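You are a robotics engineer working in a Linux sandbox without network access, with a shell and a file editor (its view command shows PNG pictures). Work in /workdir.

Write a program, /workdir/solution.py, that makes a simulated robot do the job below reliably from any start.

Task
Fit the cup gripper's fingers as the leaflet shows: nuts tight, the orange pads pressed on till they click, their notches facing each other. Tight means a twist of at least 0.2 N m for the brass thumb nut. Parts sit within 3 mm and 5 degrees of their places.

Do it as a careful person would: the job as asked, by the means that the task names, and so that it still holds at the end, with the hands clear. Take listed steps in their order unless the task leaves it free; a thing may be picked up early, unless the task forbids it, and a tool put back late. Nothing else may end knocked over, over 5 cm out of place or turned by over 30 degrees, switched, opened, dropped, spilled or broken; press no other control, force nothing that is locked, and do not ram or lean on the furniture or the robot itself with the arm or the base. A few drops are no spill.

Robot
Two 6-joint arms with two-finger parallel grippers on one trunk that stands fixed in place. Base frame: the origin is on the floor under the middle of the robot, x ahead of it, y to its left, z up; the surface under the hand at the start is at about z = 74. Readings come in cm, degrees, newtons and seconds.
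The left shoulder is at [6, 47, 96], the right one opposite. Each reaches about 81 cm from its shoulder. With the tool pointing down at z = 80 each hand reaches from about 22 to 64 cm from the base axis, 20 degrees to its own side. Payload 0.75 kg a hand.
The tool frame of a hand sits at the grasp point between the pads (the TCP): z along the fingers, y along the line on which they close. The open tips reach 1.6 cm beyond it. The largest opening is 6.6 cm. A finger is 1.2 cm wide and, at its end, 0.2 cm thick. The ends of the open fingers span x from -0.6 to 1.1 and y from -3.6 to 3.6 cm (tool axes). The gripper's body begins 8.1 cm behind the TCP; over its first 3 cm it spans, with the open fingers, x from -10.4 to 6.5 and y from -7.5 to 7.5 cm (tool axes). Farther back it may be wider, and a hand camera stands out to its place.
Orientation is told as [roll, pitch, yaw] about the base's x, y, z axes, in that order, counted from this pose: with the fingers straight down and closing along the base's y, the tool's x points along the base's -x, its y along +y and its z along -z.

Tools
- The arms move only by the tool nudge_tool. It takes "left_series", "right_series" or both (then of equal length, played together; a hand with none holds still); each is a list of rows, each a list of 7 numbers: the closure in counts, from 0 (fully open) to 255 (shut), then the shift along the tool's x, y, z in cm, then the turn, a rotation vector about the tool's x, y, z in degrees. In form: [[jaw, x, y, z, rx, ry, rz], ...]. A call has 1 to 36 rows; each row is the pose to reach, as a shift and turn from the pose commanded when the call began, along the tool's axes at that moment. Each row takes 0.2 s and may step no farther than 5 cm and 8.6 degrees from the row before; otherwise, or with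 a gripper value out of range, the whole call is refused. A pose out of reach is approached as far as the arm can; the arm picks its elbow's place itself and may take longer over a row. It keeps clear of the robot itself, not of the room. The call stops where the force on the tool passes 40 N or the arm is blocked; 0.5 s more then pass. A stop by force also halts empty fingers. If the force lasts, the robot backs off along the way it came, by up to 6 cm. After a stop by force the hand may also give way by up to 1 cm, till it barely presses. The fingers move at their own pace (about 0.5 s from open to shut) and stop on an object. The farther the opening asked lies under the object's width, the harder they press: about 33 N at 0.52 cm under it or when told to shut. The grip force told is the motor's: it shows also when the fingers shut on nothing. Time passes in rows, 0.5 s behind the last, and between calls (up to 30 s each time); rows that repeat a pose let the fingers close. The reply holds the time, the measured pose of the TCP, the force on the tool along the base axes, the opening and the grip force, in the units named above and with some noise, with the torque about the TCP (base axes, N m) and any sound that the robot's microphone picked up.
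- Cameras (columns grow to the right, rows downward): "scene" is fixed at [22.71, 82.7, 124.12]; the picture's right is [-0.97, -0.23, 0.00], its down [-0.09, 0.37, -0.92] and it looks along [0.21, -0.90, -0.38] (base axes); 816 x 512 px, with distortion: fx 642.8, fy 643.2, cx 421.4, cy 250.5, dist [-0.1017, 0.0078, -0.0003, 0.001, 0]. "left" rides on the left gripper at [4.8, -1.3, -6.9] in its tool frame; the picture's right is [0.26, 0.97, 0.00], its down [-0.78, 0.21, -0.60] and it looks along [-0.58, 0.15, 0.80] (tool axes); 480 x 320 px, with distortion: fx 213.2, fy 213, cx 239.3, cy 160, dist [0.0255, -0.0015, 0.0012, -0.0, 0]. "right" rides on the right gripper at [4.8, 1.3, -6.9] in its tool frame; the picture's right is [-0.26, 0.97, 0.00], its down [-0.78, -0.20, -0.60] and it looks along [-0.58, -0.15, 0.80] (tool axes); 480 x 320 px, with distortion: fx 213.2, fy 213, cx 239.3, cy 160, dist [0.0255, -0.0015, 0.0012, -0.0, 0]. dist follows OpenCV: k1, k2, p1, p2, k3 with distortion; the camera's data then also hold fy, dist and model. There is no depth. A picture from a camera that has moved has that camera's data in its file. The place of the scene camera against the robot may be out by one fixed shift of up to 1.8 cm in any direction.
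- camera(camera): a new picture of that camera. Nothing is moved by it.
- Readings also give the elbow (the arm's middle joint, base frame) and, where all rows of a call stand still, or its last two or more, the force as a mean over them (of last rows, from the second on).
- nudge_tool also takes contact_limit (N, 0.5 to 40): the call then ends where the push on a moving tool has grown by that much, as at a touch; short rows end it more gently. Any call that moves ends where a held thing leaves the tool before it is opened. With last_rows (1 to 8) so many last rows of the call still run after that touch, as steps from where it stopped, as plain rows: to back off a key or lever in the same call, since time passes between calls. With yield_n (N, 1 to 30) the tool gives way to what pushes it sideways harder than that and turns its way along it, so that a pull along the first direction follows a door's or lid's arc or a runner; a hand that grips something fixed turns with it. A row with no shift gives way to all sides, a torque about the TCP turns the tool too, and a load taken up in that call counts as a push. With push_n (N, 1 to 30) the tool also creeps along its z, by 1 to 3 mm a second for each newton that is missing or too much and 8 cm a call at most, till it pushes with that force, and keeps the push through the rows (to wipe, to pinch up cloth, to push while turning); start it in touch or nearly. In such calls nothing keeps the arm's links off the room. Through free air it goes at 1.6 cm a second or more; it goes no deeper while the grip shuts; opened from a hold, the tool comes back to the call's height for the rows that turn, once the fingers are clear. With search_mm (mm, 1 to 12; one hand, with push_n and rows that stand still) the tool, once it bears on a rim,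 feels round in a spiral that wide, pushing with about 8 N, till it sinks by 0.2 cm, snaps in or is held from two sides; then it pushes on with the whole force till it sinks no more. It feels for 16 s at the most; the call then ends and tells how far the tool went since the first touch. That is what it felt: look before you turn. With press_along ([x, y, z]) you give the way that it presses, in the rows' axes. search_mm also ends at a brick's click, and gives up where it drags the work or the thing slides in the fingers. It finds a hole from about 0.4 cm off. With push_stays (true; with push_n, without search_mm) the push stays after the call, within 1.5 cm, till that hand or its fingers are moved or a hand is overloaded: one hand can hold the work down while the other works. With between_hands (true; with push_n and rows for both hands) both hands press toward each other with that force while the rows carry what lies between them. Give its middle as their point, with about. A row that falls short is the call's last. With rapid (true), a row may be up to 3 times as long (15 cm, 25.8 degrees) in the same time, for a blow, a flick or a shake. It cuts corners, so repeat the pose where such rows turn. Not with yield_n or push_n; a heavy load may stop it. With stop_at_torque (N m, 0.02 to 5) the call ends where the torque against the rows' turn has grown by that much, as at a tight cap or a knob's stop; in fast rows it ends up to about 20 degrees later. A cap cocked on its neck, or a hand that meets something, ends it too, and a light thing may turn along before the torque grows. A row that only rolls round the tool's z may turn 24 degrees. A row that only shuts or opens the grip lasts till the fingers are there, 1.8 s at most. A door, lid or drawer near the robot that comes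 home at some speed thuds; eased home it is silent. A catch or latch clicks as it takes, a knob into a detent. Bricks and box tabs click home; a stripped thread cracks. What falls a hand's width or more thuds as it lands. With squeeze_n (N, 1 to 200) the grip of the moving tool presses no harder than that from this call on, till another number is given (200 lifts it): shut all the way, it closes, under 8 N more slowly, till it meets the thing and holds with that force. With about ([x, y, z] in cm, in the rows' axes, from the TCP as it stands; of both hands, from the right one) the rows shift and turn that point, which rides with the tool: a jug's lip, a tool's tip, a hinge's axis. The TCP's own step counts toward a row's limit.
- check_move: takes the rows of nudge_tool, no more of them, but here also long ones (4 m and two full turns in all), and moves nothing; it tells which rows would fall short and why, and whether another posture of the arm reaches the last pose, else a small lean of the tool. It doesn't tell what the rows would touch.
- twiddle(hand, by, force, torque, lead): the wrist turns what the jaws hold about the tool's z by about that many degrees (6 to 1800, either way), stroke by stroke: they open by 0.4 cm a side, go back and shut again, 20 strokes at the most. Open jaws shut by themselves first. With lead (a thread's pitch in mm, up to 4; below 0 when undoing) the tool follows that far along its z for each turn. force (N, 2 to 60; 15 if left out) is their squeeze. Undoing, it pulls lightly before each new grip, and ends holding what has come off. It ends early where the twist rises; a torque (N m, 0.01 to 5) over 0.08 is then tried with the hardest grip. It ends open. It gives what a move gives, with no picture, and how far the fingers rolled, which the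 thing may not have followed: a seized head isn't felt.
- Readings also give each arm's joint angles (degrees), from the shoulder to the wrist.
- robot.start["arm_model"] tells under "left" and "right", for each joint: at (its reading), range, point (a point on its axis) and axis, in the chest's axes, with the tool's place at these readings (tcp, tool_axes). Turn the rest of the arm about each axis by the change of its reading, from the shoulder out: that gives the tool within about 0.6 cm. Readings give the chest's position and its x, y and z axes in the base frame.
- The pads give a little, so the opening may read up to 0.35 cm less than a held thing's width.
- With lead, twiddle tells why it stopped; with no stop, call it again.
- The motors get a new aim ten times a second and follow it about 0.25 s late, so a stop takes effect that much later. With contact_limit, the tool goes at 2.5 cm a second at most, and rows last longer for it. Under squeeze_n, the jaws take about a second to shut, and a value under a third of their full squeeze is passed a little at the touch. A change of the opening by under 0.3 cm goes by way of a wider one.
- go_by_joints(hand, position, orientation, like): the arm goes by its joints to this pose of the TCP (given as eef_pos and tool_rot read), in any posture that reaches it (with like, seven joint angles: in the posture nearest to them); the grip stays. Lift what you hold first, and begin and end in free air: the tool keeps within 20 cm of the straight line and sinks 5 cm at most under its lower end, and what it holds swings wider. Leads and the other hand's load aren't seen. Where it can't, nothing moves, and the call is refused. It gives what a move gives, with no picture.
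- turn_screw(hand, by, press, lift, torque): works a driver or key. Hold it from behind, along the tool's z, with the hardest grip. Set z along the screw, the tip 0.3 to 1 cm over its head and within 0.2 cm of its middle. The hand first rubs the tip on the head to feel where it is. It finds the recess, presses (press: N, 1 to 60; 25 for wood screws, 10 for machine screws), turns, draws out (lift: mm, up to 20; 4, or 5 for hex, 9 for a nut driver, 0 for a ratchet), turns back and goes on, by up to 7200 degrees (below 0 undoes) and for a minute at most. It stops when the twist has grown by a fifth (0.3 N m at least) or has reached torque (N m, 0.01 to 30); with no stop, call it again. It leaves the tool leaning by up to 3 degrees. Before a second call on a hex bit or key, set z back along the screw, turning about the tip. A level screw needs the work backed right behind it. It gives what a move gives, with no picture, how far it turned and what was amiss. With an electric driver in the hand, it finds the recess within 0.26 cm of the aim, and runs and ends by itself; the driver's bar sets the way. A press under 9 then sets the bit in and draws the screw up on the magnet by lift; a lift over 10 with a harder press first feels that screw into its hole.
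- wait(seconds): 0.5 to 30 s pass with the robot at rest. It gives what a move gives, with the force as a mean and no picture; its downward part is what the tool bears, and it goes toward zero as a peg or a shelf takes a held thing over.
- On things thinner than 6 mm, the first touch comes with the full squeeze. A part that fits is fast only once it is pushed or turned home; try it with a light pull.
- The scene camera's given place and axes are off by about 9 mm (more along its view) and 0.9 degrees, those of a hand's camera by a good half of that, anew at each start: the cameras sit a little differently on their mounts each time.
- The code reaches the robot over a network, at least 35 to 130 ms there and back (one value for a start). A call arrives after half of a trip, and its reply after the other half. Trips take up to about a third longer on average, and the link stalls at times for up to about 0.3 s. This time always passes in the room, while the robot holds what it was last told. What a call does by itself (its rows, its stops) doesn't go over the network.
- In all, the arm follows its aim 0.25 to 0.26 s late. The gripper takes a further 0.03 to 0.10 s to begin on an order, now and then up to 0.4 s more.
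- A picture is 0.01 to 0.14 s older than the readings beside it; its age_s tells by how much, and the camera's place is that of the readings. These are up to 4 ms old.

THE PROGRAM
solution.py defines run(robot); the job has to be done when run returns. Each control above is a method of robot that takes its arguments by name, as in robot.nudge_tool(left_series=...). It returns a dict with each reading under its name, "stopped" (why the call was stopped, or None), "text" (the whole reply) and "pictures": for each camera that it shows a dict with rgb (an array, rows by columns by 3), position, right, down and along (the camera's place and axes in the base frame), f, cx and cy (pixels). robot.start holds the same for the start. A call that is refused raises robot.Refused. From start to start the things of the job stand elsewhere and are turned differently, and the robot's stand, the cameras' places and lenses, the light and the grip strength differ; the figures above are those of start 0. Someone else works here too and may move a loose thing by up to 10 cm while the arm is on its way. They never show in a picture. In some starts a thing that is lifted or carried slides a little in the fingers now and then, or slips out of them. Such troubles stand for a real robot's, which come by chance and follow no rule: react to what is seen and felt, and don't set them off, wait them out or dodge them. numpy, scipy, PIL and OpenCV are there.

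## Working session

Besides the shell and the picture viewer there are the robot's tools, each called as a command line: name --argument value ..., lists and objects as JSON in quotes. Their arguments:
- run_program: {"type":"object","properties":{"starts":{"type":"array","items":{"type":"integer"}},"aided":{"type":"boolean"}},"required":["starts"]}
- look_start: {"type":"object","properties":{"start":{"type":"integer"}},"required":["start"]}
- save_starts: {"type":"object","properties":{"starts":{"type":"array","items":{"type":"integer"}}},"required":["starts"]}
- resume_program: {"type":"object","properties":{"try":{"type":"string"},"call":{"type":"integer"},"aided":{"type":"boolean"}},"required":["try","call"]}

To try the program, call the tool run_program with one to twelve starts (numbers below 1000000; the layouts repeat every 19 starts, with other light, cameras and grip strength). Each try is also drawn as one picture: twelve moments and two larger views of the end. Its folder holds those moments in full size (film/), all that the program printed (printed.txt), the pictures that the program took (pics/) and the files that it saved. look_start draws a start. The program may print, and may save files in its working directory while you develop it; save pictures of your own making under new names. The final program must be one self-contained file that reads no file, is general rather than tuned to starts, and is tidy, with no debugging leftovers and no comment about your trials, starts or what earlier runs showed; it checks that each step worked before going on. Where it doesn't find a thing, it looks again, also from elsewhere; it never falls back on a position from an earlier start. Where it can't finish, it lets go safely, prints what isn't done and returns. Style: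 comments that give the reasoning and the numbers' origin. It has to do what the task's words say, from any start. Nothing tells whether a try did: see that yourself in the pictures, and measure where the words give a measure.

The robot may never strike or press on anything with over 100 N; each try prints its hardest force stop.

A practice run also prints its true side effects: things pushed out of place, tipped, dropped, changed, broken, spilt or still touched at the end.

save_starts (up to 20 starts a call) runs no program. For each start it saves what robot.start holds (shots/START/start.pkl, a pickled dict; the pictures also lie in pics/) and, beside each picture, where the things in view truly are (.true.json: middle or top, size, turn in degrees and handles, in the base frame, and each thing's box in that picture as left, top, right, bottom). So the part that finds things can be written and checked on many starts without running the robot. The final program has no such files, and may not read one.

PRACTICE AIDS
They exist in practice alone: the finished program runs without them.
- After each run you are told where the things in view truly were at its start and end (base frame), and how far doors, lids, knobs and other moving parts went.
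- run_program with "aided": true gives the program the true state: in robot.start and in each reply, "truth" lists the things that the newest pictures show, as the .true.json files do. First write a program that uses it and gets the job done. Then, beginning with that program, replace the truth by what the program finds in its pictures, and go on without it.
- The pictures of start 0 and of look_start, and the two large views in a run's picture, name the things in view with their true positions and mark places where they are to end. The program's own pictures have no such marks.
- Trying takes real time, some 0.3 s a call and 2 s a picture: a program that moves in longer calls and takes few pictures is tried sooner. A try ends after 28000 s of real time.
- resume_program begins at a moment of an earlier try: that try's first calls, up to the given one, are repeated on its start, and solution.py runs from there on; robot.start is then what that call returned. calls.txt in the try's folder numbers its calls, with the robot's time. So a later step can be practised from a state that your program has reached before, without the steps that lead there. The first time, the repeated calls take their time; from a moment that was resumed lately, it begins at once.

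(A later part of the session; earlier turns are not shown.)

```bash
cd /workdir && cat src/c_vision.py
```

```text
# ------------------------------------------------------------------------------------- pictures

class Picture:
    """One picture, with the camera's pose as read and, once it is fitted, as it truly was."""

    SLANTS = 8  # edge directions that are told apart

    def __init__(self, camera, data):
        self.camera = camera
        self.develop(cv2.GaussianBlur(np.array(data["rgb"], np.float32), (0, 0), 0.6))
        self.size = np.array(self.image.shape[1::-1])
        self.focal = np.array([data["f"], data.get("fy", data["f"])])
        self.centre = np.array([data["cx"], data["cy"]])
        self.distortion = np.array(data.get("dist", np.zeros(5)), float)
        self.read = shift(*data["position"])
        axes = np.array([data["right"], data["down"], data["along"]]).T
        self.read[:3, :3] = Rotation.from_matrix(axes).as_matrix()
        self.pose = self.read
        self.joints = None  # of the arm that carries the camera
        self.robot_parts = []  # (shape, pose in the camera's frame) of what the robot hides

    def develop(self, rgb):
        """Colour masks, and channels for edges. Log ratios red/green and green/blue are -0.2, 0.13 on the
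        mat, 0.0, 0.06 on steel, 0.2, 1.25 on brass and 0.6, 1.0 on the pads. Steel mirrors the mat and
        differs from it mostly in the first, which shadows and highlights don't change; so that is raised."""
        red, green, blue = cv2.split(rgb + 1)
        warm, yellow = np.log(red / green), np.log(green / blue)
        mat = np.median(warm[(warm < -0.12) & (yellow > 0.03)][::7].tolist() + [-0.2])
        self.tints = dict.fromkeys(SHAPES, (warm > mat + 0.045) & (warm < 0.2) & (yellow < 0.35))
        self.tints.update(pad=(warm > 0.42) & (yellow > 0.45), nut=(warm > 0.0) & (warm < 0.42) & (yellow > 0.55))
        self.dark = cv2.morphologyEx(np.uint8(rgb.max(2) < 60), cv2.MORPH_OPEN, np.ones((15, 15))) > 0
        warmth = 260 * (red - np.float32(np.exp(mat)) * green) / np.maximum(np.maximum(red, green), 70)
        self.image = cv2.merge([0.58 * (red + green + blue), warmth, 0.7 * (red - blue)])
        self.edges = self.edge_maps()

    def project(self, points):
        """Pixels of points given in the camera's frame (OpenCV's lens model)."""
        depth = np.maximum(points[..., 2], 1e-3)
        x, y = (points[..., 0] / depth).clip(-2, 2), (points[..., 1] / depth).clip(-2, 2)
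        (k1, k2, p1, p2), r2 = self.distortion[:4], x * x + y * y
        radial = 1 + r2 * (k1 + k2 * r2)
        return np.stack([x * radial + 2 * p1 * x * y + p2 * (r2 + 2 * x * x),
                         y * radial + 2 * p2 * x * y + p1 * (r2 + 2 * y * y)], -1) * self.focal + self.centre

    def contains(self, pixels):
        return ((pixels > 3) & (pixels < self.size - 4)).all(-1)

    def index(self, pixels):
        whole = (pixels + 0.5).astype(int).clip(0, self.size - 1)
        return whole[..., 1], whole[..., 0]

    def slant(self, across):
        return np.round(np.arctan2(across[..., 1], across[..., 0]) / np.pi * self.SLANTS).astype(int) % self.SLANTS

    def normals(self, points, directions):
        along = unit(self.project(points + 0.01 * directions) - self.project(points))
        return along[..., ::-1] * (1, -1)

    def edge_maps(self):
        """For each direction, how clearly (0 to 255) an edge runs that way; 6 grey levels a pixel give a half."""
        gx, gy = (cv2.Sobel(self.image, -1, dx, 1 - dx, scale=1 / 8) for dx in (1, 0))
        xx, xy, yy = (cv2.transform(a * b, np.ones((1, 3))) for a, b in ((gx, gx), (gx, gy), (gy, gy)))
        angles = np.float32(np.arange(self.SLANTS) * np.pi / self.SLANTS)
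        across = [np.sqrt(abs(xx * c * c + 2 * xy * c * s + yy * s * s)) for c, s in zip(np.cos(angles), np.sin(angles))]
        clear = (np.maximum(across[i] - 1.2 * across[i - self.SLANTS // 2] - 1.5, 0) for i in range(self.SLANTS))
        return np.array([np.uint8(255 * c / (c + 6)) for c in clear])

    def widened_edges(self):
        """The edge maps widened by 0, 1 and 2 pixels to each side."""
        return [self.edges] + [np.array([cv2.dilate(m, np.ones((size, size))) for m in self.edges]) for size in (3, 5)]

    def depths(self, blockers):
        """For each pixel, how far the view is free of the (shape, pose in the camera's frame) pairs."""
        grid = np.mgrid[:self.size[1]:4, :self.size[0]:4][::-1].reshape(2, -1).T + 1.5
        lens = np.array([[self.focal[0], 0, self.centre[0]], [0, self.focal[1], self.centre[1]], [0, 0, 1]])
        rays = np.c_[cv2.undistortPoints(grid[:, None].copy(), lens, self.distortion)[:, 0], np.ones(len(grid))]
        depth = np.full(len(grid), 200.0)
        for shape, pose in blockers:
            back = invert(pose)
            depth = np.minimum(depth, shape.entry(back[:3, 3], rotate(back, rays), 0.1))
        return np.float32(depth).reshape(-(-self.size[1] // 4), -1).repeat(4, 0).repeat(4, 1)

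    def nearest_edges(self, pixels, normals, reach, shiny):
        """The way along each normal to the likeliest edge (NaN for none), and that edge's contrast."""
        steps = np.arange(-reach - 1, reach + 1.01, 0.5)
        line = pixels[:, None] + steps[:, None] * normals[:, None]
        profile = sum(cv2.remap(self.image, np.float32(line + k * normals[:, None, ::-1] * (1, -1)), None,
                                cv2.INTER_LINEAR, borderMode=cv2.BORDER_REPLICATE) for k in (-1, 0, 1)) / 3
        change = (profile[:, 2:] - profile[:, :-2]) / np.sqrt(3)
        slope = length(change * (0.35 if shiny else 1, 1, 1))  # highlights make false edges, so colour counts more
        before, here, after, steps = slope[:, :-2], slope[:, 1:-1], slope[:, 2:], steps[2:-2]
        peak = (here >= before) & (here > after) & (length(change[:, 1:-1]) > 2)  # the grain gives up to 2 grey levels
        best = np.arange(len(here)), (peak * np.sqrt(here) * np.exp(-0.5 * (steps / (0.6 * reach)) ** 2)).argmax(1)
        fine = 0.25 * (before - after)[best] / np.minimum((before - 2 * here + after)[best], -1e-6)
        return np.where(peak[best], steps[best[1]] + fine, np.nan), here[best]


class Fit:
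    """A shape fitted to the edges of one picture, starting from an expected pose and its spread."""

    def __init__(self, picture, shape, expected, spread, blockers, seed=0):
        self.picture, self.shape, self.expected, self.blockers = picture, shape, expected, blockers
        self.spread, self.offset, self.shiny = spread, np.zeros(6), shape is SHAPES["dowel"]
        self.count = self.match = self.blur = 0
        self.least = 0.46 if self.shiny else 0.53
        self.sample()
        if self.count >= 8:
            self.blur = np.sqrt(np.einsum("ij,jk,ik->i", self.slopes, spread, self.slopes).mean())
            if self.blur > 1.5:
                self.rough_search(np.random.default_rng(seed))
            for reach in (3.5, 2.5, 2.0):
                if self.sample() >= 8:
                    self.refine(reach)

    @property
    def pose(self):
        return self.expected @ twist(self.offset)

    @property
    def good(self):
        """Right fits match 0.65 to 0.95 of the edges, or less on a dowel, whose sides mirror the table.
        The wider the search, the more edges match by chance."""
        return self.match > self.least + 0.015 * min(self.blur, 8) and self.surprise < 5

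    @property
    def evidence(self):
        """For choosing between poses: the length of the edges found, less that of those missed.
        Edges that fall together in the picture count once."""
        if not self.match:
            return 0
        crowd = np.exp(-0.5 * (length(self.pixels - self.pixels[:, None]) / 2) ** 2).sum(1)
        return ((self.hits - 0.6) / crowd).sum()

    def sample(self):
        """Picks edge points 3 pixels apart that nothing hides, and how the pose moves them."""
        picture, pose = self.picture, self.pose
        points, directions, ids = self.shape.outline(invert(pose)[:3, 3], 3 / picture.focal[0])
        seen = place(pose, points)
        keep = np.flatnonzero(picture.contains(picture.project(seen)))
        for shape, where in self.blockers:
            back = invert(where)
            keep = keep[~shape.hides(back[:3, 3], place(back, seen[keep]), grow=0.08, short=0.3)]
        self.points, self.ids, self.count, self.match = points[keep], ids[keep], len(keep), 0
        self.shares = np.bincount(self.ids)[self.ids] ** -0.6  # long edges alone fit in many places
        self.pixels = picture.project(seen[keep])
        self.normals = picture.normals(seen[keep], rotate(pose, directions[keep]))
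        moved = picture.project(place(pose @ twist(1e-4 * np.eye(6)), self.points))
        self.slopes = ((moved - self.pixels) * self.normals).sum(-1).T / 1e-4
        return self.count

    def rough_search(self, random):
        """Draws poses from the spread and closes in on those whose edges lie on the picture's."""
        picture, shares = self.picture, np.cumsum(self.shares)
        every = np.unique(np.searchsorted(shares, np.linspace(0, shares[-1], 150)))
        points, slants = self.points[every], picture.slant(self.normals[every])
        low = (self.pixels.min(0) - 4 * self.blur - 12).astype(int).clip(0)
        high = (self.pixels.max(0) + 4 * self.blur + 12).astype(int).clip(None, picture.size)
        maps = np.float32(picture.edges[:, low[1]:high[1], low[0]:high[0]])
        maps = [m - cv2.blur(m, (21, 21)) for m in maps]  # clutter counts for nothing
        spread = 2 * self.spread
        for width in np.geomspace(np.clip(self.blur / 3, 1.2, 4), 1, 4 if self.blur < 5 else 8):
            soft = np.array([cv2.GaussianBlur(m, (0, 0), width) for m in maps])
            tries = random.multivariate_normal(self.offset, spread, 500 if self.blur < 5 else 2000, check_valid="ignore")
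            pixels = picture.project(place(self.expected @ twist(tries), points))
            column, row = np.moveaxis((pixels - low + 0.5).astype(int).clip(0, high - low - 1), -1, 0)
            best = tries[np.argsort(-soft[slants, row, column].sum(1))[:30]]
            self.offset, spread = best[:4].mean(0), 1.3 * np.cov(best.T)

    def refine(self, reach):
        """One robust least-squares step. Shading shifts a whole edge by some 0.35 pixels, so an edge
        counts as two measurements at most; edges that crowd each other are easily mistaken."""
        gaps, contrast = self.picture.nearest_edges(self.pixels, self.normals, reach, self.shiny)
        found, gaps = np.isfinite(gaps), np.nan_to_num(gaps)
        weights = found * contrast / (contrast + 8) / np.maximum(np.bincount(self.ids)[self.ids] / 2, 2) / 0.35 ** 2
        pairs = cKDTree(self.pixels).query_pairs(3.5, output_type="ndarray")
        a, b = pairs.T
        crowded = (self.ids[a] != self.ids[b]) & (abs((self.normals[a] * self.normals[b]).sum(1)) > 0.9)
        weights[pairs[crowded].ravel()] *= 0.2
        wanted = gaps + self.slopes @ self.offset
        for _ in range(6):
            robust = weights / (1 + ((wanted - self.slopes @ self.offset) / (reach / 4)) ** 2)
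            self.information = self.slopes.T @ (self.slopes * robust[:, None])
            self.offset = self.spread @ np.linalg.solve(np.eye(6) + self.information @ self.spread,
                                                        self.slopes.T @ (robust * wanted))
        left = wanted - self.slopes @ self.offset
        self.pull = self.slopes.T @ (robust * left)
        self.surprise = np.sqrt(abs(self.offset @ self.pull))  # in standard deviations of the spread
        self.hits = found & (abs(left) < 1.0)
        self.match = np.average(self.hits, weights=self.shares)


# -------------------------------------------------------------------------------------- the map

class Thing:
    def __init__(self, kind):
        self.kind, self.shape = kind, SHAPES[kind]
        self.holder = None  # the hand that carries it; its pose is then kept in the tool frame
        self.side = None  # the side of the body on which it has been fitted
        self.sight = None  # True or False where the last picture showed it, or showed it missing
        self.misses = 0  # how many pictures have shown it missing since it was last seen


class Map:
    """Poses of things, cameras and arms in one Kalman filter. Each entry has six error terms.

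    A hand camera truly is at base * links(readings + offsets) * sway * mount. Base, offsets and
    mount are fixed for a start. Sway is the little that they leave, and fades as the arm moves.
    """

    SWAY = np.r_[[0.05] * 3, [0.12 * DEG] * 3]

    def __init__(self, start):
        self.frames, self.slots, self.spread, self.things = {}, {}, np.zeros((0, 0)), []
        self.shoulders, self.mounts, self.offsets, self.last_tool = {}, {}, {}, {}
        self.target = None  # the thing that is being fetched or carried
        # The spreads are the task's figures for cameras and readings, taken a little wide.
        self.enter("scene", Picture("scene", start["pictures"]["scene"]).read, [1.2, 1.2, 1.5] + [1.0 * DEG] * 3)
        for hand in ("left", "right"):
            self.shoulders[hand] = shift(*np.add(start["chest position"], start["arm_model"][hand]["point"][1]))
            self.mounts[hand] = invert(tool_reading(start, hand)) @ Picture(hand, start["pictures"][hand]).read
            self.offsets[hand], self.last_tool[hand] = np.zeros(6), np.eye(4)
            self.enter((hand, "base"), self.shoulders[hand], [0.5] * 3 + [0.3 * DEG] * 3)
            self.enter((hand, "offsets"), None, np.array([1.0, 0.8, 0.8, 3.5, 3.0, 3.5]) * DEG)
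            self.enter((hand, "sway"), np.eye(4), self.SWAY)
            self.enter((hand, "mount"), self.mounts[hand], [0.35, 0.35, 0.6] + [0.35 * DEG] * 3)
        self.priors = {key: self.spread[slot, slot].copy() for key, slot in self.slots.items()}

    def enter(self, key, pose, deviations):
        """Sets an entry, unrelated to all others."""
        if key not in self.slots:
            self.slots[key] = slice(len(self.spread), len(self.spread) + 6)
            self.spread = np.pad(self.spread, (0, 6))
        slot = self.slots[key]
        self.frames[key] = pose
        self.spread[slot] = self.spread[:, slot] = 0
        self.spread[slot, slot] = np.diag(np.square(deviations))

    def admit(self, thing, frame, spread):
        """Adds to a thing's spread that of a twist in a frame on it. A round thing's own turn is left out."""
        axes, slot = adjoint(frame), self.slots[thing]
        if thing.kind in ROUND:
            axes[5] = 0
        self.spread[slot, slot] += axes @ spread @ axes.T

    def loosen(self, thing, slide, rise, tilt, turn):
        """Admits that a thing may have moved: sideways, up, and about level and upright axes."""
        self.admit(thing, invert(self.pose(thing)) @ shift(*self.middle(thing)),
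                   np.diag(np.square([slide, slide, rise, tilt, tilt, turn])))

    def loosen_held(self, thing, slide, swing):
        """Admits that a thing may have slid between the fingertips, or swung about the pinch."""
        self.admit(thing, invert(self.frames[thing]) @ shift(TIP_X, 0, PAD_Z),
                   np.diag(np.square([slide, slide / 3, slide, swing / 3, swing, swing / 3])))

    def put(self, thing, pose, *looseness):
        if thing not in self.things:
            self.things.append(thing)
        thing.holder = None
        self.enter(thing, pose, np.zeros(6))
        self.loosen(thing, *looseness)

    def put_in_hand(self, thing, hand, pose, *looseness):
        thing.holder = hand
        self.enter(thing, pose, np.zeros(6))
        self.loosen_held(thing, *looseness)

    def tool(self, hand, joints):
        return self.frames[hand, "base"] @ links(joints + self.offsets[hand])[-1] @ self.frames[hand, "sway"]

    def joints(self, hand, tools):
        """The joint readings at which the tool truly has these poses."""
        from_base = invert(self.frames[hand, "base"]) @ tools @ invert(self.frames[hand, "sway"])
        return joints_for(from_base) - self.offsets[hand]

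    def pose(self, thing):
        return self.last_tool[thing.holder] @ self.frames[thing] if thing.holder else self.frames[thing]

    def middle(self, thing):
        return place(self.pose(thing), [thing.shape.middle])[0]

    def camera(self, picture):
        hand = picture.camera
        return self.frames[hand] if hand == "scene" else self.tool(hand, picture.joints) @ self.frames[hand, "mount"]

    def moved(self, hand, joints):
        """Takes note of an arm's move: its sway is another one after some 15 cm or 40 degrees."""
        way = untwist(invert(self.last_tool[hand]) @ self.tool(hand, joints))
        keep, slot = np.exp(-length(way[:3]) / 15 - length(way[3:]) / (40 * DEG)), self.slots[hand, "sway"]
        self.frames[hand, "sway"] = twist(keep * untwist(self.frames[hand, "sway"]))
        self.spread[slot] *= keep
        self.spread[:, slot] *= keep
        self.spread[slot, slot] += np.diag((1 - keep ** 2) * self.SWAY ** 2)
        self.last_tool[hand] = self.tool(hand, joints)

    def effect(self, key, pose):
        """The twist that the error terms give an entry which stands at this pose."""
        out = np.zeros((6, len(self.spread)))
        out[:, self.slots[key]] = adjoint(pose)
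        return out

    def tool_effect(self, hand, joints):
        base = self.frames[hand, "base"]
        out = self.effect((hand, "base"), base) + self.effect((hand, "sway"), self.tool(hand, joints))
        out[:, self.slots[hand, "offsets"]] = adjoint(base) @ joint_twists(joints + self.offsets[hand])
        return out

    def in_view(self, picture, thing):
        """A thing's pose in a camera's frame (for None, the tool's), and how the error terms move it."""
        hand = picture.camera
        if thing is None or thing.holder == hand:
            mount = self.frames[hand, "mount"]
            pose = np.eye(4) if thing is None else self.frames[thing]
            effect = (0 if thing is None else self.effect(thing, pose)) - self.effect((hand, "mount"), mount)
            return invert(mount) @ pose, adjoint(invert(pose)) @ effect
        camera, pose = self.camera(picture), self.frames[thing]
        effect = self.effect(thing, pose) - self.effect(hand if hand == "scene" else (hand, "mount"), camera)
        if hand != "scene":
            effect -= self.tool_effect(hand, picture.joints)
        return invert(camera) @ pose, adjoint(invert(pose)) @ effect

    def fit(self, picture, thing, change=np.eye(4)):
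        """Fits a thing (for None, the open fingers) where it is expected, or with its frame changed."""
        expected, effect = self.in_view(picture, thing)
        expected, effect = expected @ change, adjoint(invert(change)) @ effect
        spread = effect @ self.spread @ effect.T
        if thing is None:
            return Fit(picture, OPEN_JAWS, expected, spread, [])
        others = [other for other in self.things if other is not thing and other.holder in (None, picture.camera)]
        back = invert(self.camera(picture))
        blockers = picture.robot_parts + [(other.shape, back @ self.pose(other)) for other in others]
        fit = Fit(picture, thing.shape, expected, spread, blockers)
        for seed in range(1, 1 + min(int(fit.blur / 3), 4)):  # a wide search may end in the wrong place
            fit = max(fit, Fit(picture, thing.shape, expected, spread, blockers, seed), key=lambda fit: fit.match)
        return fit

    def absorb(self, fit, thing):
        """The filter's update, made twice over since the first errors are large."""
        total = np.zeros(len(self.spread))
        for _ in range(2):
            pose, effect = self.in_view(fit.picture, thing)
            gain = self.spread @ effect.T @ np.linalg.inv(np.eye(6) + fit.information @ effect @ self.spread @ effect.T)
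            step = gain @ (fit.pull - fit.information @ (untwist(invert(fit.pose) @ pose) - effect @ total)) - total
            total += step
            for key, slot in self.slots.items():
                if self.frames[key] is None:
                    self.offsets[key[0]] = self.offsets[key[0]] + step[slot]
                else:
                    self.frames[key] = self.frames[key] @ twist(step[slot])
        self.spread -= gain @ fit.information @ effect @ self.spread
        self.spread = (self.spread + self.spread.T) / 2
        if fit.picture.joints is not None:
            self.last_tool[fit.picture.camera] = self.tool(fit.picture.camera, fit.picture.joints)

    def study(self, camera, data, opening=None):
        """Fits all that is known to a new picture, large things first, and returns the picture."""
        picture = Picture(camera, data)
        if camera != "scene":
            picture.joints = joints_for(invert(self.shoulders[camera]) @ picture.read @ invert(self.mounts[camera]))
            self.moved(camera, picture.joints)
            if opening > FULL_OPENING - 0.1:  # the open fingers show where the camera sits on the hand
                fit = self.fit(picture, None)
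                if fit.match > 0.6 and fit.surprise < 6:
                    self.absorb(fit, None)
            picture.robot_parts = [(jaws(opening), invert(self.frames[camera, "mount"]))]
        for thing in sorted(self.things, key=lambda thing: list(SHAPES).index(thing.kind)):
            self.check(picture, thing)
        picture.pose = self.camera(picture)
        return picture

    def distrust(self, camera):
        """Gives back half of the first doubt about a camera and its arm, after a fit that misled."""
        for key, prior in self.priors.items():
            if camera in (key, key[0]):
                self.spread[self.slots[key], self.slots[key]] += prior / 4

    def second_thoughts(self, fit, thing):
        """A thing mostly stays as it was, which tells more than one picture can. So a slide, in the
        fingers or on the table, is only admitted where it fits clearly better, and a swing only
        where nothing else fits: along the line of sight a swing is easily imagined."""
        for slide, swing, enough in ((0.5, 0.5 * DEG, 0.3), (0.6, 15 * DEG, 0.1)):
            if fit.count < 8 or fit.match > fit.least + enough:
                break
            before = self.spread.copy()
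            if thing.holder:
                self.loosen_held(thing, slide, swing)
            else:
                self.loosen(thing, slide, 0, 0, swing)
            wider = self.fit(fit.picture, thing)
            if wider.good and wider.match > fit.match + 0.2:
                fit = wider
            else:
                self.spread = before
        return fit

    def check(self, picture, thing):
        """Takes a thing's fit if it is good; a poor one in plain view means that the thing is gone."""
        thing.sight = None
        if thing.holder not in (None, picture.camera):
            return
        fit = self.fit(picture, thing)
        if thing.kind == "body" and fit.count > 100 and not fit.good:  # it is bolted down: the fault is ours
            self.distrust(picture.camera)
            fit = self.fit(picture, thing)
        if thing is self.target:
            fit = self.second_thoughts(fit, thing)
        if fit.count < 8 or fit.blur > fit.count / 3 and not thing.holder:
            return  # too little shows to be told from its surroundings
        if fit.good:
            self.absorb(fit, thing)
            thing.sight, thing.misses = True, 0
            if thing.kind == "leaflet":  # its print is full of false edges, so it must not sway the calibration
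                self.loosen(thing, 0.7, 0.1, 0.2 * DEG, 1 * DEG)
        elif fit.count > 20 and fit.match < 0.75 * fit.least:
            thing.sight, thing.misses = False, thing.misses + 1

    def rethink(self, thing, pictures, margin=0):
        """Turns a thing to a lookalike pose, if one fits better by the margin. Returns whether it did."""
        def evidence(change):
            return sum(self.fit(picture, thing, change).evidence for picture in pictures)

        self.loosen(thing, 0.1, 0.02, 0.1 * DEG, 1 * DEG)
        change = max(invert(self.pose(thing)) @ lookalikes(thing.kind, self.pose(thing)), key=evidence)
        if better := evidence(change) > max(evidence(np.eye(4)), 0) + margin + 1e-3:
            self.put(thing, self.pose(thing) @ change, 0.2, 0.05, 0.5 * DEG, 3 * DEG)
        return better
```

```bash
cd /workdir && cat src/d_search.py src/e_arm.py
```

```text
# ------------------------------------------------------------------------- searching in pictures

@functools.lru_cache(None)
def aspect(kind, bearing, elevation):
    """48 edge points and directions of a kind as seen from one side, given in steps of 15 degrees."""
    shape = SHAPES[kind]
    way = (spin(Z, bearing * 15 * DEG) @ spin(Y, -elevation * 15 * DEG))[:3, 0]
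    points, directions, _ = shape.outline(shape.middle + way * (25 + 2 * shape.radius), shape.radius / 1500)
    chosen = np.linspace(0, len(points) - 1, 48).astype(int)
    return np.stack([points[chosen], directions[chosen]])


class Search:
    """Scores poses of one kind by colour and edges in several pictures at once. What is printed on
    the leaflet, or lines up by chance, fails in the views from other sides."""

    def __init__(self, kind, pictures, known):
        self.kind, self.known, self.views = kind, known, []
        for picture in pictures:
            back = invert(picture.pose)
            depth = picture.depths(picture.robot_parts + [(shape, back @ pose) for shape, pose in known])
            if kind != "body":  # broad dark patches are the robot
                depth[picture.dark] = 0
            for shape, pose in known:  # their edges are spoken for
                pixels = picture.project(place(back @ pose, shape.outline(invert(back @ pose)[:3, 3], 0.004)[0]))
                for step in itertools.product((-1, 0, 1), repeat=2):
                    depth[picture.index(pixels + step)] = 0
            self.views.append((picture, back, depth, picture.tints[kind]))

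    @staticmethod
    def sights(picture, depth, points):
        """Pixel indices of points, and their weights: none if hidden, less if small in the picture."""
        pixels = picture.project(points)
        at = picture.index(pixels)
        seen = picture.contains(pixels) & (points[..., 2] > 1) & (points[..., 2] < depth[at])
        return at, seen * np.minimum(picture.focal[0] / 7 / np.maximum(points[..., 2], 1), 1)

    def colour(self, poses, cores):
        total, weight = 0, 0.15 * len(cores)
        for picture, back, depth, tint in self.views:
            at, seen = self.sights(picture, depth, place(back @ poses, cores))
            total, weight = total + (tint[at] * seen).sum(1), weight + seen.sum(1)
        return total / weight

    def edges(self, poses, slack):
        """The clearness of the edges, each of which may lie slack pixels off. It is the geometric
        mean over six stretches of the outline, so that one strong edge of something else won't do."""
        total, weight = 0, 0.5  # half a view's worth of doubt
        for picture, back, depth, _ in self.views:
            seen_as = back @ poses
            eye = unit(invert(seen_as)[:, :3, 3] - SHAPES[self.kind].middle)
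            sides = np.round(np.c_[np.arctan2(eye[:, 1], eye[:, 0]), np.arcsin(eye[:, 2])] / (15 * DEG)).astype(int)
            _, first, which = np.unique(sides @ (100, 1), return_index=True, return_inverse=True)
            table = np.array([aspect(self.kind, *sides[i].tolist()) for i in first])[which]
            points = place(seen_as, table[:, 0])
            at, seen = self.sights(picture, depth, points)
            clear = picture.widened_edges[slack][(picture.slant(picture.normals(points, rotate(seen_as, table[:, 1]))), *at)]
            sums, counts = ((v * seen).reshape(-1, 6, 8).sum(2) for v in (clear / 255, 1))
            merit = np.exp(np.log((sums + 0.2) / (counts + 1) + 0.02).mean(1))
            total, weight = total + merit * seen.mean(1), weight + seen.mean(1)
        return total / weight

    def best(self, spots, rest, turns):
        """The best score and pose of a kind lying one way on any of the spots, with any of the turns."""
        cores, random = CORES[self.kind], np.random.default_rng(0)
        plain = self.kind in ROUND and rest[2, 2] > 0.9

        def poses(tries):
            return shift(*tries[:, :3].T) @ spin(Z, tries[:, 3]) @ rest

        def top(tries, measure, count, share=0.0):
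            """The best tries, as far as they have a share of the highest score."""
            scores = np.concatenate([measure(poses(few)) for few in np.array_split(tries, len(tries) // 2000 + 1)])
            order = np.argsort(-scores)[:count]
            return tries[order[scores[order] >= share * scores.max()] if share else order], scores.max()

        def merit(slack, strict=True):
            def measure(poses):
                edges = self.edges(poses, slack)
                if strict and self.kind == "dowel":  # a strip that looks like a dowel goes on beyond its ends
                    edges -= 0.8 * np.maximum(*[self.edges(poses @ shift(z=way), slack) for way in (-4, 4)])
                return edges * self.colour(poses, cores) * self.free(poses)
            return measure

        tries, score = top(np.c_[spots, np.zeros(len(spots))], lambda poses: self.colour(poses, cores[:1]), 4000, 0.5)
        if score < 0.3:
            return 0.0, None
        if not plain:
            tries = np.c_[tries[:, :3].repeat(len(turns), 0), np.tile(turns, len(tries))]
        tries, _ = top(tries, lambda poses: self.colour(poses, cores), 100000 // len(self.views), 0.7)
        tries, _ = top(tries, merit(2, strict=False), 1500)
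        tries, score = top(tries, merit(2), 30)
        for slack, step, count in ((1, 0.3, 10), (0, 0.15, 4), (0, 0.06, 1)):
            jitter = random.normal(0, step, (1200 // len(tries), len(tries), 4)) * (1, 1, 0, 0 if plain else 0.25)
            tries, score = top(np.vstack([tries, *(tries + jitter)]), merit(slack), count)
        return score, poses(tries)[0]

    def free(self, poses):
        """Whether the poses leave the known things their room; the cores lie about 0.6 cm deep."""
        cores = place(poses, CORES[self.kind])
        return np.all([shape.distance(place(invert(pose), cores)).min(1) > 0.45 for shape, pose in self.known], axis=0)
# -------------------------------------------------------------------------------- moving an arm

class Trouble(Exception):
    """A step did not work out; the caller looks again and tries anew."""


def resample(path, stride, turn):
    """The joint path without its first point, cut into steps of the tool no longer than given."""
    steps = untwist(invert(links(path[:-1])[-1]) @ links(path[1:])[-1])
    counts = np.ceil(np.max([length(steps[:, :3]) / stride, length(steps[:, 3:]) / turn,
                             abs(np.diff(path, axis=0)).max(1) / (1.5 * turn)], axis=0)).clip(1)
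    return np.vstack([np.linspace(a, b, int(n) + 1)[1:] for a, b, n in zip(path, path[1:], counts)])


class Arm:
    """Brings the joint readings to wanted values, to about 1 mm at the tool.

    Each joint sags under gravity and only starts when its aim leads by its friction play. Both
    are added to the aims. The robot takes rows relative to its last aim, which it does not tell;
    so that is tracked here, and corrected from where the joints come to rest.
    """

    def __init__(self, robot, hand, shoulder):
        self.robot, self.hand, self.shoulder = robot, hand, shoulder
        self.closure, self.sounds = 0, ""
        self.read(robot.start)
        self.lose_aim()

    def read(self, reply):
        mirror = 1 if self.hand == "right" else np.array([-1, 1, 1, -1, 1, -1])
        joints = np.delete(reply[self.hand + "_joint angles"], 2) * DEG * mirror
        # The position is told far more finely than the angles, so it has the last word.
        tcp, twists = links(joints)[-1][:3, 3], joint_twists(joints)
        miss = reply[self.hand + "_eef_pos"] - self.shoulder[:3, 3] - tcp
        self.joints = joints + np.linalg.pinv(twists[:3] + np.cross(twists[3:].T, tcp).T) @ miss
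        self.opening, self.stopped = reply[self.hand + "_grip_width"], reply.get("stopped")
        self.sounds += str(reply.get("heard", ""))

    def heard_click(self):
        """Whether a catch has snapped in, and has not popped open again since."""
        return self.sounds.rfind("snap") > self.sounds.rfind("pop")

    @staticmethod
    def yielding(joints):
        """Each joint's sag and play, as identified for this type of arm; the play grows with the load."""
        _, shoulder, elbow, roll, bend, wrist, _ = links(joints)
        upper, fore, hand = rotate(shoulder, UPPER_ARM) / 30, elbow[:3, 2], wrist[:3, 2]
        pitch = shoulder[:3, 1]
        sag = DEG * np.array([0, np.cross(UP, 0.83 * upper + 0.72 * fore) @ pitch,
                              np.cross(UP, 0.44 * fore + 0.21 * hand) @ pitch, np.cross(UP, 0.39 * hand) @ roll[:3, 2],
                              np.cross(UP, 0.44 * hand) @ bend[:3, 1], np.cross(UP, -0.49 * wrist[:3, 0]) @ hand])
        return sag, DEG * np.array([0.22, 0.11, 0.24, 0.09, 0.09, 0.28]) + 0.46 * abs(sag)

    def lose_aim(self):
        """After the robot has changed its aim by itself, the middle of the play is the best guess."""
        self.aim = self.joints - self.yielding(self.joints)[0]
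        self.doubt = np.full(6, (0.7 * DEG) ** 2)

    def send(self, rows, **options):
        rows = [[self.closure, *np.r_[row[:3], row[3:] / DEG].round(4).tolist()] for row in rows]
        try:
            self.read(self.robot.nudge_tool(**{self.hand + "_series": rows}, **options))
        except self.robot.Refused as refusal:
            raise Trouble("a move was refused: %s" % refusal) from None
        if self.stopped:
            self.lose_aim()

    def steer(self, aims, **options):
        """Takes the aim through the given ones, in rows just inside their limits."""
        aims = resample(np.vstack([self.aim, aims]), 4.8, 8.2 * DEG * (3 if options.get("rapid") else 1))
        self.stopped = None
        while len(aims) and not self.stopped:
            rows = untwist(invert(links(self.aim)[-1]) @ links(aims[:36])[-1])
            rows = rows[np.maximum.accumulate(length(rows[:, 3:])) < 155 * DEG]  # rotation vectors wrap at 180
            self.aim, aims = aims[len(rows) - 1], aims[len(rows):]
            self.send(rows, **options)

    def follow(self, path, stride=3.0, turn=7 * DEG, free=True, **options):
        """Moves through the joint readings of path. Unless the way is free, falling short tells
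        nothing about the aim."""
        aims, at, moved = [self.aim], self.joints, np.zeros(6, bool)
        for joints in resample(np.vstack([self.joints, path]), stride, turn):
            sag, play = self.yielding(joints)
            moves = abs(joints - at) > 0.03 * DEG
            aims.append(np.where(moves, joints - sag + np.sign(joints - at) * play, aims[-1]))
            at, moved = np.where(moves, joints, at), moved | moves
        self.steer(aims[1:], **options)
        if free and not self.stopped:  # a joint rests within some 0.13 degrees of where it should
            self.doubt += (0.08 * DEG) ** 2
            gain = moved * self.doubt / (self.doubt + (0.13 * DEG) ** 2)
            self.aim, self.doubt = self.aim + gain * (self.joints - at), (1 - gain) * self.doubt

    def relax(self):
        """Stops pressing, so that the hand doesn't spring forward when it lets go."""
        self.steer(self.joints - self.yielding(self.joints)[0])

    def set_jaws(self, opening):
        """Opens or shuts to a width. The second row lets the fingers come to rest."""
        self.closure = round(255 * (1 - min(opening / FULL_OPENING, 1)))
        self.send(np.zeros((2, 6)))
```

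```bash
cd /workdir && cat src/f_cell.py
```

```text
# --------------------------------------------------------- the work cell: safe moves and looking

HANDS = ("left", "right")
STEPS = ("dowel", "finger", "nut", "pad")  # the leaflet's order, for both sides each
STOCK = {"block": 1, "finger": 2, "pad": 2, "nut": 2, "dowel": 2}  # the easiest to find come first
TRAVEL_GAP = 3.0  # fast rows cut corners by a centimetre or so


def hanging(bearing, lean, roll=0.0):
    """A tool pointing down, its tips swung out by lean towards a bearing, then rolled.
    Unrolled, it closes level and has its camera on the side that it leans away from."""
    return spin(Z, bearing) @ spin(Y, np.pi - lean) @ spin(Z, roll)


# High up before its own shoulder, a hand is out of the other's way.
PARKED = joints_for(shift(31, 0, 19) @ hanging(0, 30 * DEG))


def table_grid(x0, x1, y0, y1, step):
    spots = np.mgrid[x0:x1:step, y0:y1:step].reshape(2, -1).T
    return np.c_[spots, np.full(len(spots), TABLE)]


class Cell:
    def __init__(self, robot):
        self.robot, self.map = robot, Map(robot.start)
        self.arms = {hand: Arm(robot, hand, self.map.shoulders[hand]) for hand in HANDS}
        self.random = np.random.default_rng(0)
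        self.lenses = {hand: Picture(hand, robot.start["pictures"][hand]) for hand in HANDS}
        self.body = Thing("body")
        self.last_seen = {}  # for a kind of which one has gone missing, where it was

    # ---- where things are

    def tool(self, hand):
        return self.map.tool(hand, self.arms[hand].joints)

    def things(self, kind):
        return [thing for thing in self.map.things if thing.kind == kind]

    def loose(self):
        return [thing for thing in self.map.things if thing.kind in STEPS and not thing.side]

    def missing(self):
        return [kind for kind, count in STOCK.items() for _ in range(count - len(self.things(kind)))]

    def forget(self, thing):
        self.last_seen[thing.kind] = self.map.middle(thing)
        self.map.things.remove(thing)

    def held(self, hand):
        return next((thing for thing in self.map.things if thing.holder == hand), None)

    def standing(self, skip=()):
        return [(thing.shape, self.map.pose(thing)) for thing in self.map.things if not thing.holder and thing not in skip]

    def gaps(self, shape, poses, skip=(), floor=TABLE):
        """How clear a shape is of the floor and of all that stands about, at each of the poses."""
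        gaps = [clearance(shape, poses, other, where) for other, where in self.standing(skip)]
        gaps.append(shape.lowest(poses) - floor)
        for room, where in ((STAND, np.eye(4)), (NEIGHBOURS, shift(*self.map.pose(self.body)[:3, 3]))):
            between = invert(where) @ poses
            gaps.append(room.distance(place(between, [shape.middle]))[:, 0] - shape.radius)
            near = gaps[-1] < 4
            gaps[-1][near] = room.nearest(between[near], shape.wire[::3])
        return np.min(gaps, axis=0)

    def hand_gaps(self, hand, tools):
        """Two rows for a travelling hand and its load at the tool poses: how clear they are of the things
        and the other hand, and how far above the height of the loose parts, since those may get moved."""
        tall = sum(bool(finger.side) for finger in self.things("finger")) < 2
        floor = TABLE + (FINGER_TOP - 1 if tall else 2)
        other, shapes = HANDS[hand == "left"], [(PALMS[hand], np.eye(4)), (jaws(self.arms[hand].opening), np.eye(4))]
        if load := self.held(hand):
            shapes.append((load.shape, self.map.frames[load]))
        gaps = [self.gaps(shape, tools @ pose) for shape, pose in shapes]
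        gaps.append(clearance(PALMS[hand], tools, PALMS[other], self.tool(other), 10.0) - 6)
        return np.array([np.min(gaps, axis=0), np.min([shape.lowest(tools @ pose) for shape, pose in shapes], axis=0) - floor])

    # ---- moving

    def drive(self, hand, path, **options):
        """Follows a joint path. Returns True if a torque limit ended it; any other stop is trouble."""
        arm = self.arms[hand]
        arm.follow(path, **options)
        self.map.moved(hand, arm.joints)
        if arm.stopped and "torque grew" not in arm.stopped:
            raise Trouble(arm.stopped)
        if self.held(hand) and arm.opening < EMPTY:
            raise Trouble("the %s has slipped out" % self.held(hand).kind)
        return bool(arm.stopped)

    def way(self, hand, goal):
        """A clear joint path to goal, or None. It is straight if it can be; else the hand rises at the ends:
        straight up, back along its axis, or from the shoulder. Failing that, the least cramped one has to do."""
        def rises(end):
            up, back = np.array([(5, 0), (10, 0), (0, 8), (5, 12)]).T
            upright = self.map.joints(hand, shift(z=up) @ self.map.tool(hand, end) @ shift(z=-back))
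            swung = (end + np.outer([6, 12, 20, 30], [0, -DEG, 0, 0, DEG / 2, 0])).clip(JOINT_LOW, JOINT_HIGH)
            return [end, *upright[within_reach(upright)], *swung]

        start, best = self.arms[hand].joints, (1.0, None)
        paths = [np.array([start, first, second, goal]) for first in rises(start) for second in rises(goal)]
        for path in sorted(paths, key=lambda path: length(np.diff(path, axis=0)).sum()):
            path = path[np.r_[True, length(np.diff(path, axis=0)) > 0]]
            tools = self.map.tool(hand, np.vstack([start, resample(path, 2.0, 8 * DEG)]))
            gaps = self.hand_gaps(hand, tools)
            # The ends may be closer to things; from there the gap has to open steadily.
            opens = np.min([gaps[:, [end]] - 0.3 + 0.12 * length(tools[:, :3, 3] - tools[end, :3, 3]) for end in (0, -1)], axis=0)
            lack = (np.minimum(opens, TRAVEL_GAP) - gaps).max()
            if lack <= 0:
                return path[1:]
            if lack < best[0] and (gaps.min(1) > np.minimum(gaps[:, [0, -1]].min(1) - 0.2, 0.8)).all():
                best = lack, path[1:]
        return best[1]

    def travel(self, hand, goal):
        path = self.way(hand, goal)
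        if path is None:
            raise Trouble("no clear way for the %s hand" % hand)
        self.drive(hand, path)

    def go(self, hand, tool):
        self.park(HANDS[hand == "left"])
        self.travel(hand, self.map.joints(hand, tool))

    def trace(self, hand, tools, **options):
        """Moves the tool through poses."""
        path = self.map.joints(hand, tools)
        if not within_reach(path, SLACK).all():
            raise Trouble("out of the %s hand's reach" % hand)
        return self.drive(hand, path, **options)

    def straight(self, hand, target, stride=1.0, **options):
        start = self.tool(hand)
        way = untwist(invert(start) @ target)
        count = int(max(length(way[:3]) / stride, length(way[3:]) / (6 * DEG))) + 1
        self.trace(hand, start @ twist(np.outer(np.arange(1, count + 1) / count, way)), **options)

    def park(self, hand):
        if abs(self.arms[hand].joints - PARKED).max() > 5 * DEG:
            self.travel(hand, PARKED)

    # ---- looking

    def look(self, camera):
        reply = self.robot.camera(camera=camera)
        if camera == "scene":
            return self.map.study(camera, reply["pictures"][camera])
        self.arms[camera].sounds += str(reply.get("heard", ""))
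        return self.map.study(camera, reply["pictures"][camera], self.arms[camera].opening)

    def viewpoints(self, hand, points, nearest, farthest, count=500):
        """Random clear poses from which a hand's camera looks at one of the points, past the
        fingers. Returns their joints and how well (0 to 1) each shows each point."""
        draw, lens, mount = self.random.uniform, self.lenses[hand], self.map.frames[hand, "mount"]
        bearing = draw(-np.pi, np.pi, count)
        tools = hanging(bearing, draw(0, 35 * DEG, count), draw(-np.pi, np.pi, count))
        rays = unit(np.c_[draw(-0.3, 0.3, count), draw(-0.5, -0.15, count), np.ones(count)])
        aimed = place(mount, rays * draw(nearest, farthest, (count, 1)))
        tools[:, :3, 3] = self.random.choice(points, count) - rotate(tools, aimed[:, None])[:, 0]
        tools = tools[within_reach(self.map.joints(hand, tools))]
        tools = tools[self.hand_gaps(hand, tools).min(0) > TRAVEL_GAP] if len(tools) else tools
        depth, shows = lens.depths([(jaws(FULL_OPENING), invert(mount))]), np.zeros((len(tools), len(points)))
        for camera, row in zip(tools @ mount, shows):
            row[:] = Search.sights(lens, depth, place(invert(camera), points))[1]
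            for shape, pose in self.standing():
                if shape.radius > 5:
                    back, seen = invert(pose), np.flatnonzero(row)
                    row[seen] *= ~shape.hides(place(back, camera[None, :3, 3])[0], place(back, points[seen]), short=2.5)
        return self.map.joints(hand, tools), shows

    def survey(self, hand, points, nearest, farthest, most, wanted=None):
        """Yields the pictures that show most of what is still wanted of the points, which lessens.
        A single point is looked at from the side, which tells its height, and then from other sides."""
        wanted = np.ones(len(points)) if wanted is None else wanted
        joints, shows = self.viewpoints(hand, points, nearest, farthest)
        spots, arm = (self.map.tool(hand, joints) @ self.map.frames[hand, "mount"])[:, :3, 3], self.arms[hand]
        if len(points) == 1:
            shows *= np.minimum(length(unit(spots - points)[:, :2]), 0.7)[:, None] + 0.1
        while most and len(joints):
            gains = shows @ wanted / (1 + 0.15 * abs(joints - arm.joints).max(1))
            best = gains.argmax()
            if gains[best] < 0.02 * len(points):
                return
            if self.way(hand, joints[best]) is not None:
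                self.go(hand, self.map.tool(hand, joints[best]))
                if arm.closure:
                    arm.set_jaws(FULL_OPENING)
                yield self.look(hand)
                wanted *= 1 - 0.6 * shows[best]
                most -= 1
                if len(points) == 1:
                    shows *= np.minimum(length(unit(spots - points) - unit(spots[best] - points)), 1)[:, None]
            shows[length(spots - spots[best]) < nearest / 4] = 0  # the next one from elsewhere

    def nearest_first(self, point):
        return sorted(HANDS, key=lambda hand: length(self.map.shoulders[hand][:3, 3] - point))

    def close_looks(self, thing, most):
        middle = self.map.middle(thing)
        return itertools.islice((picture for hand in self.nearest_first(middle)
                                 for picture in self.survey(hand, middle[None], 15, 24, most)), most)

    def confirm(self, thing, times=1):
        """Whether close looks from several sides show a thing in its place, so many times more often than not."""
        votes = ({True: 1, None: 0, False: -1}[thing.sight] for _ in self.close_looks(thing, times + 2))
        return times in itertools.accumulate(votes)

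    def search(self, kind, pictures, spots, upright=False, least=0.0, skip=()):
        """The best score and pose of one more thing of a kind. Right finds score 0.3 or more, but
        an upright dowel only 0.45 times as much. Upright is likeliest, so it wins ties."""
        for picture in pictures:
            picture.pose = self.map.camera(picture)
        search = Search(kind, pictures, self.standing(skip))
        turns = np.arange(-30, 31, 5) if kind == "leaflet" else np.arange(0, 360, 10)  # the leaflet faces the robot
        found = [search.best(spots, rest, turns * DEG) for rest in rests(kind)[:1 if upright else None]]
        found = [(score * (0.9 if tipped else 1), pose) for tipped, (score, pose) in enumerate(found)
                 if score > least * (0.45 if kind == "dowel" and not tipped else 1)]
        return max(found, key=lambda pair: pair[0], default=(0.0, None))

    def add(self, kind, pictures, spots, upright=False, least=0.2):
        """Enters the best find on the map, and returns it."""
        _, pose = self.search(kind, pictures, spots, upright, least)
        if pose is None:
            return None
        thing = Thing(kind)
        self.map.put(thing, pose, 0.3, 0.05, 0.5 * DEG, 4 * DEG)
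        return thing

    def find_body(self):
        """Finds the body and the leaflet in the scene picture; failing that, with the hands moved aside."""
        scene = self.map.study("scene", self.robot.start["pictures"]["scene"])
        for hand in (*HANDS, None):
            _, pose = self.search("body", [scene], table_grid(28, 72, -32, 32, 1.0), upright=True, skip=[self.body])
            if pose is not None:
                self.map.put(self.body, pose, 4.0, 0.0, 0.0, 5 * DEG)
                self.map.check(scene, self.body)
            if self.body.sight:
                break
            if hand is None:
                raise Trouble("the gripper's body is not to be seen")
            self.drive(hand, [PARKED])
            scene = self.look("scene")
        x, y, _ = self.map.middle(self.body)
        _, pose = self.search("leaflet", [scene], table_grid(x + 5, x + 30, y - 22, y + 22, 1.0), upright=True)
        self.map.put(Thing("leaflet"), pose, 2.0, 0.1, 0.3 * DEG, 3 * DEG)
        return scene

    def work_area(self, step, spread=36):
        """Spots on the table round the body, and on the body and the block, that an arm can reach.
        The table's rim, 25 cm before the body, looks like steel and is left out."""
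        x, y, _ = self.map.middle(self.body)
        spots, sky = table_grid(x - 24.5, x + 22, y - spread, y + spread, step), np.array([x, y, 2000.0])
        for thing in self.map.things:
            back = invert(self.map.pose(thing))
            if thing.kind == "leaflet":
                spots = spots[thing.shape.distance(place(back, spots + 0.6 * UP)) > 0.3]
            elif thing.kind in ("body", "block") or thing.kind == "finger" and thing.side:
                way = thing.shape.entry(place(back, [sky])[0], rotate(back, spots - sky))
                spots = sky + np.minimum(way, 1)[:, None] * (spots - sky)
        return spots[np.min([length(spots - shoulder[:3, 3]) for shoulder in self.map.shoulders.values()], axis=0) < 79]

    def take_stock(self):
        """Has each hand look at the body from two sides, which calibrates it, and then over the table."""
        pictures, area = [self.find_body()], self.work_area(2.0)
        area = area[area[:, 2] < TABLE + 1]
        wanted = np.ones(len(area))
        for hand in HANDS:
            jaw_tops = place(self.map.pose(self.body), [(x, y, JAW_TOP) for x in (-2, 2) for y in (-12, -6, 0, 6, 12)])
            pictures += self.survey(hand, jaw_tops, 18, 26, 2)
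            pictures += self.survey(hand, area, 24, 34, 6, wanted)
        spots = self.work_area(0.5)
        for kind in self.missing():
            thing = self.add(kind, pictures, spots[spots[:, 2] < TABLE + 1], upright=kind != "dowel")
            if thing and kind == "dowel" and not self.confirm(thing):  # they are faint from afar
                self.map.things.remove(thing)

    def examine(self, guess, spots):
        """Searches again round a first guess, in close pictures, and checks the find in new ones.
        What has fallen may lie on any face, or lean on something."""
        pictures, middle = list(self.close_looks(guess, 4)), self.map.middle(guess)
        self.map.things.remove(guess)
        thing = pictures and self.add(guess.kind, pictures, spots[length((spots - middle)[:, :2]) < 6])
        if not thing:
            return False
        self.map.rethink(thing, pictures)
        for _ in range(2):
            if self.confirm(thing, 2):
                return True
            self.map.loosen(thing, 0.3, 0.4, 8 * DEG, 5 * DEG)
        self.map.things.remove(thing)
        return False

    def find(self, kind):
        """Looks for a missing thing: round where it was, then all over the table. Returns whether it is found."""
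        near, pictures = self.last_seen.get(kind, self.map.middle(self.body)), []
        for reach, views in ((14, 4), (100, 6))[kind not in self.last_seen:]:
            area, spots = (grid[length((grid - near)[:, :2]) < reach] for grid in (self.work_area(2, 44), self.work_area(0.5, 44)))
            wanted = np.ones(len(area))
            for hand in self.nearest_first(near) if len(area) else ():
                pictures += self.survey(hand, area, 20, 32, views, wanted)
            for thing in [thing for thing in self.loose() + self.things("block") if thing.misses > 1]:
                self.forget(thing)  # a falling part may have knocked it aside, and lie in its place
            for _ in range(3):
                guess = len(spots) and self.add(kind, pictures, spots, least=0.12)
                if not guess:
                    break
                middle = self.map.middle(guess)
                if self.examine(guess, self.work_area(0.5, 44)):
                    return True
                spots = spots[length((spots - middle)[:, :2]) > 4]
        return False
```

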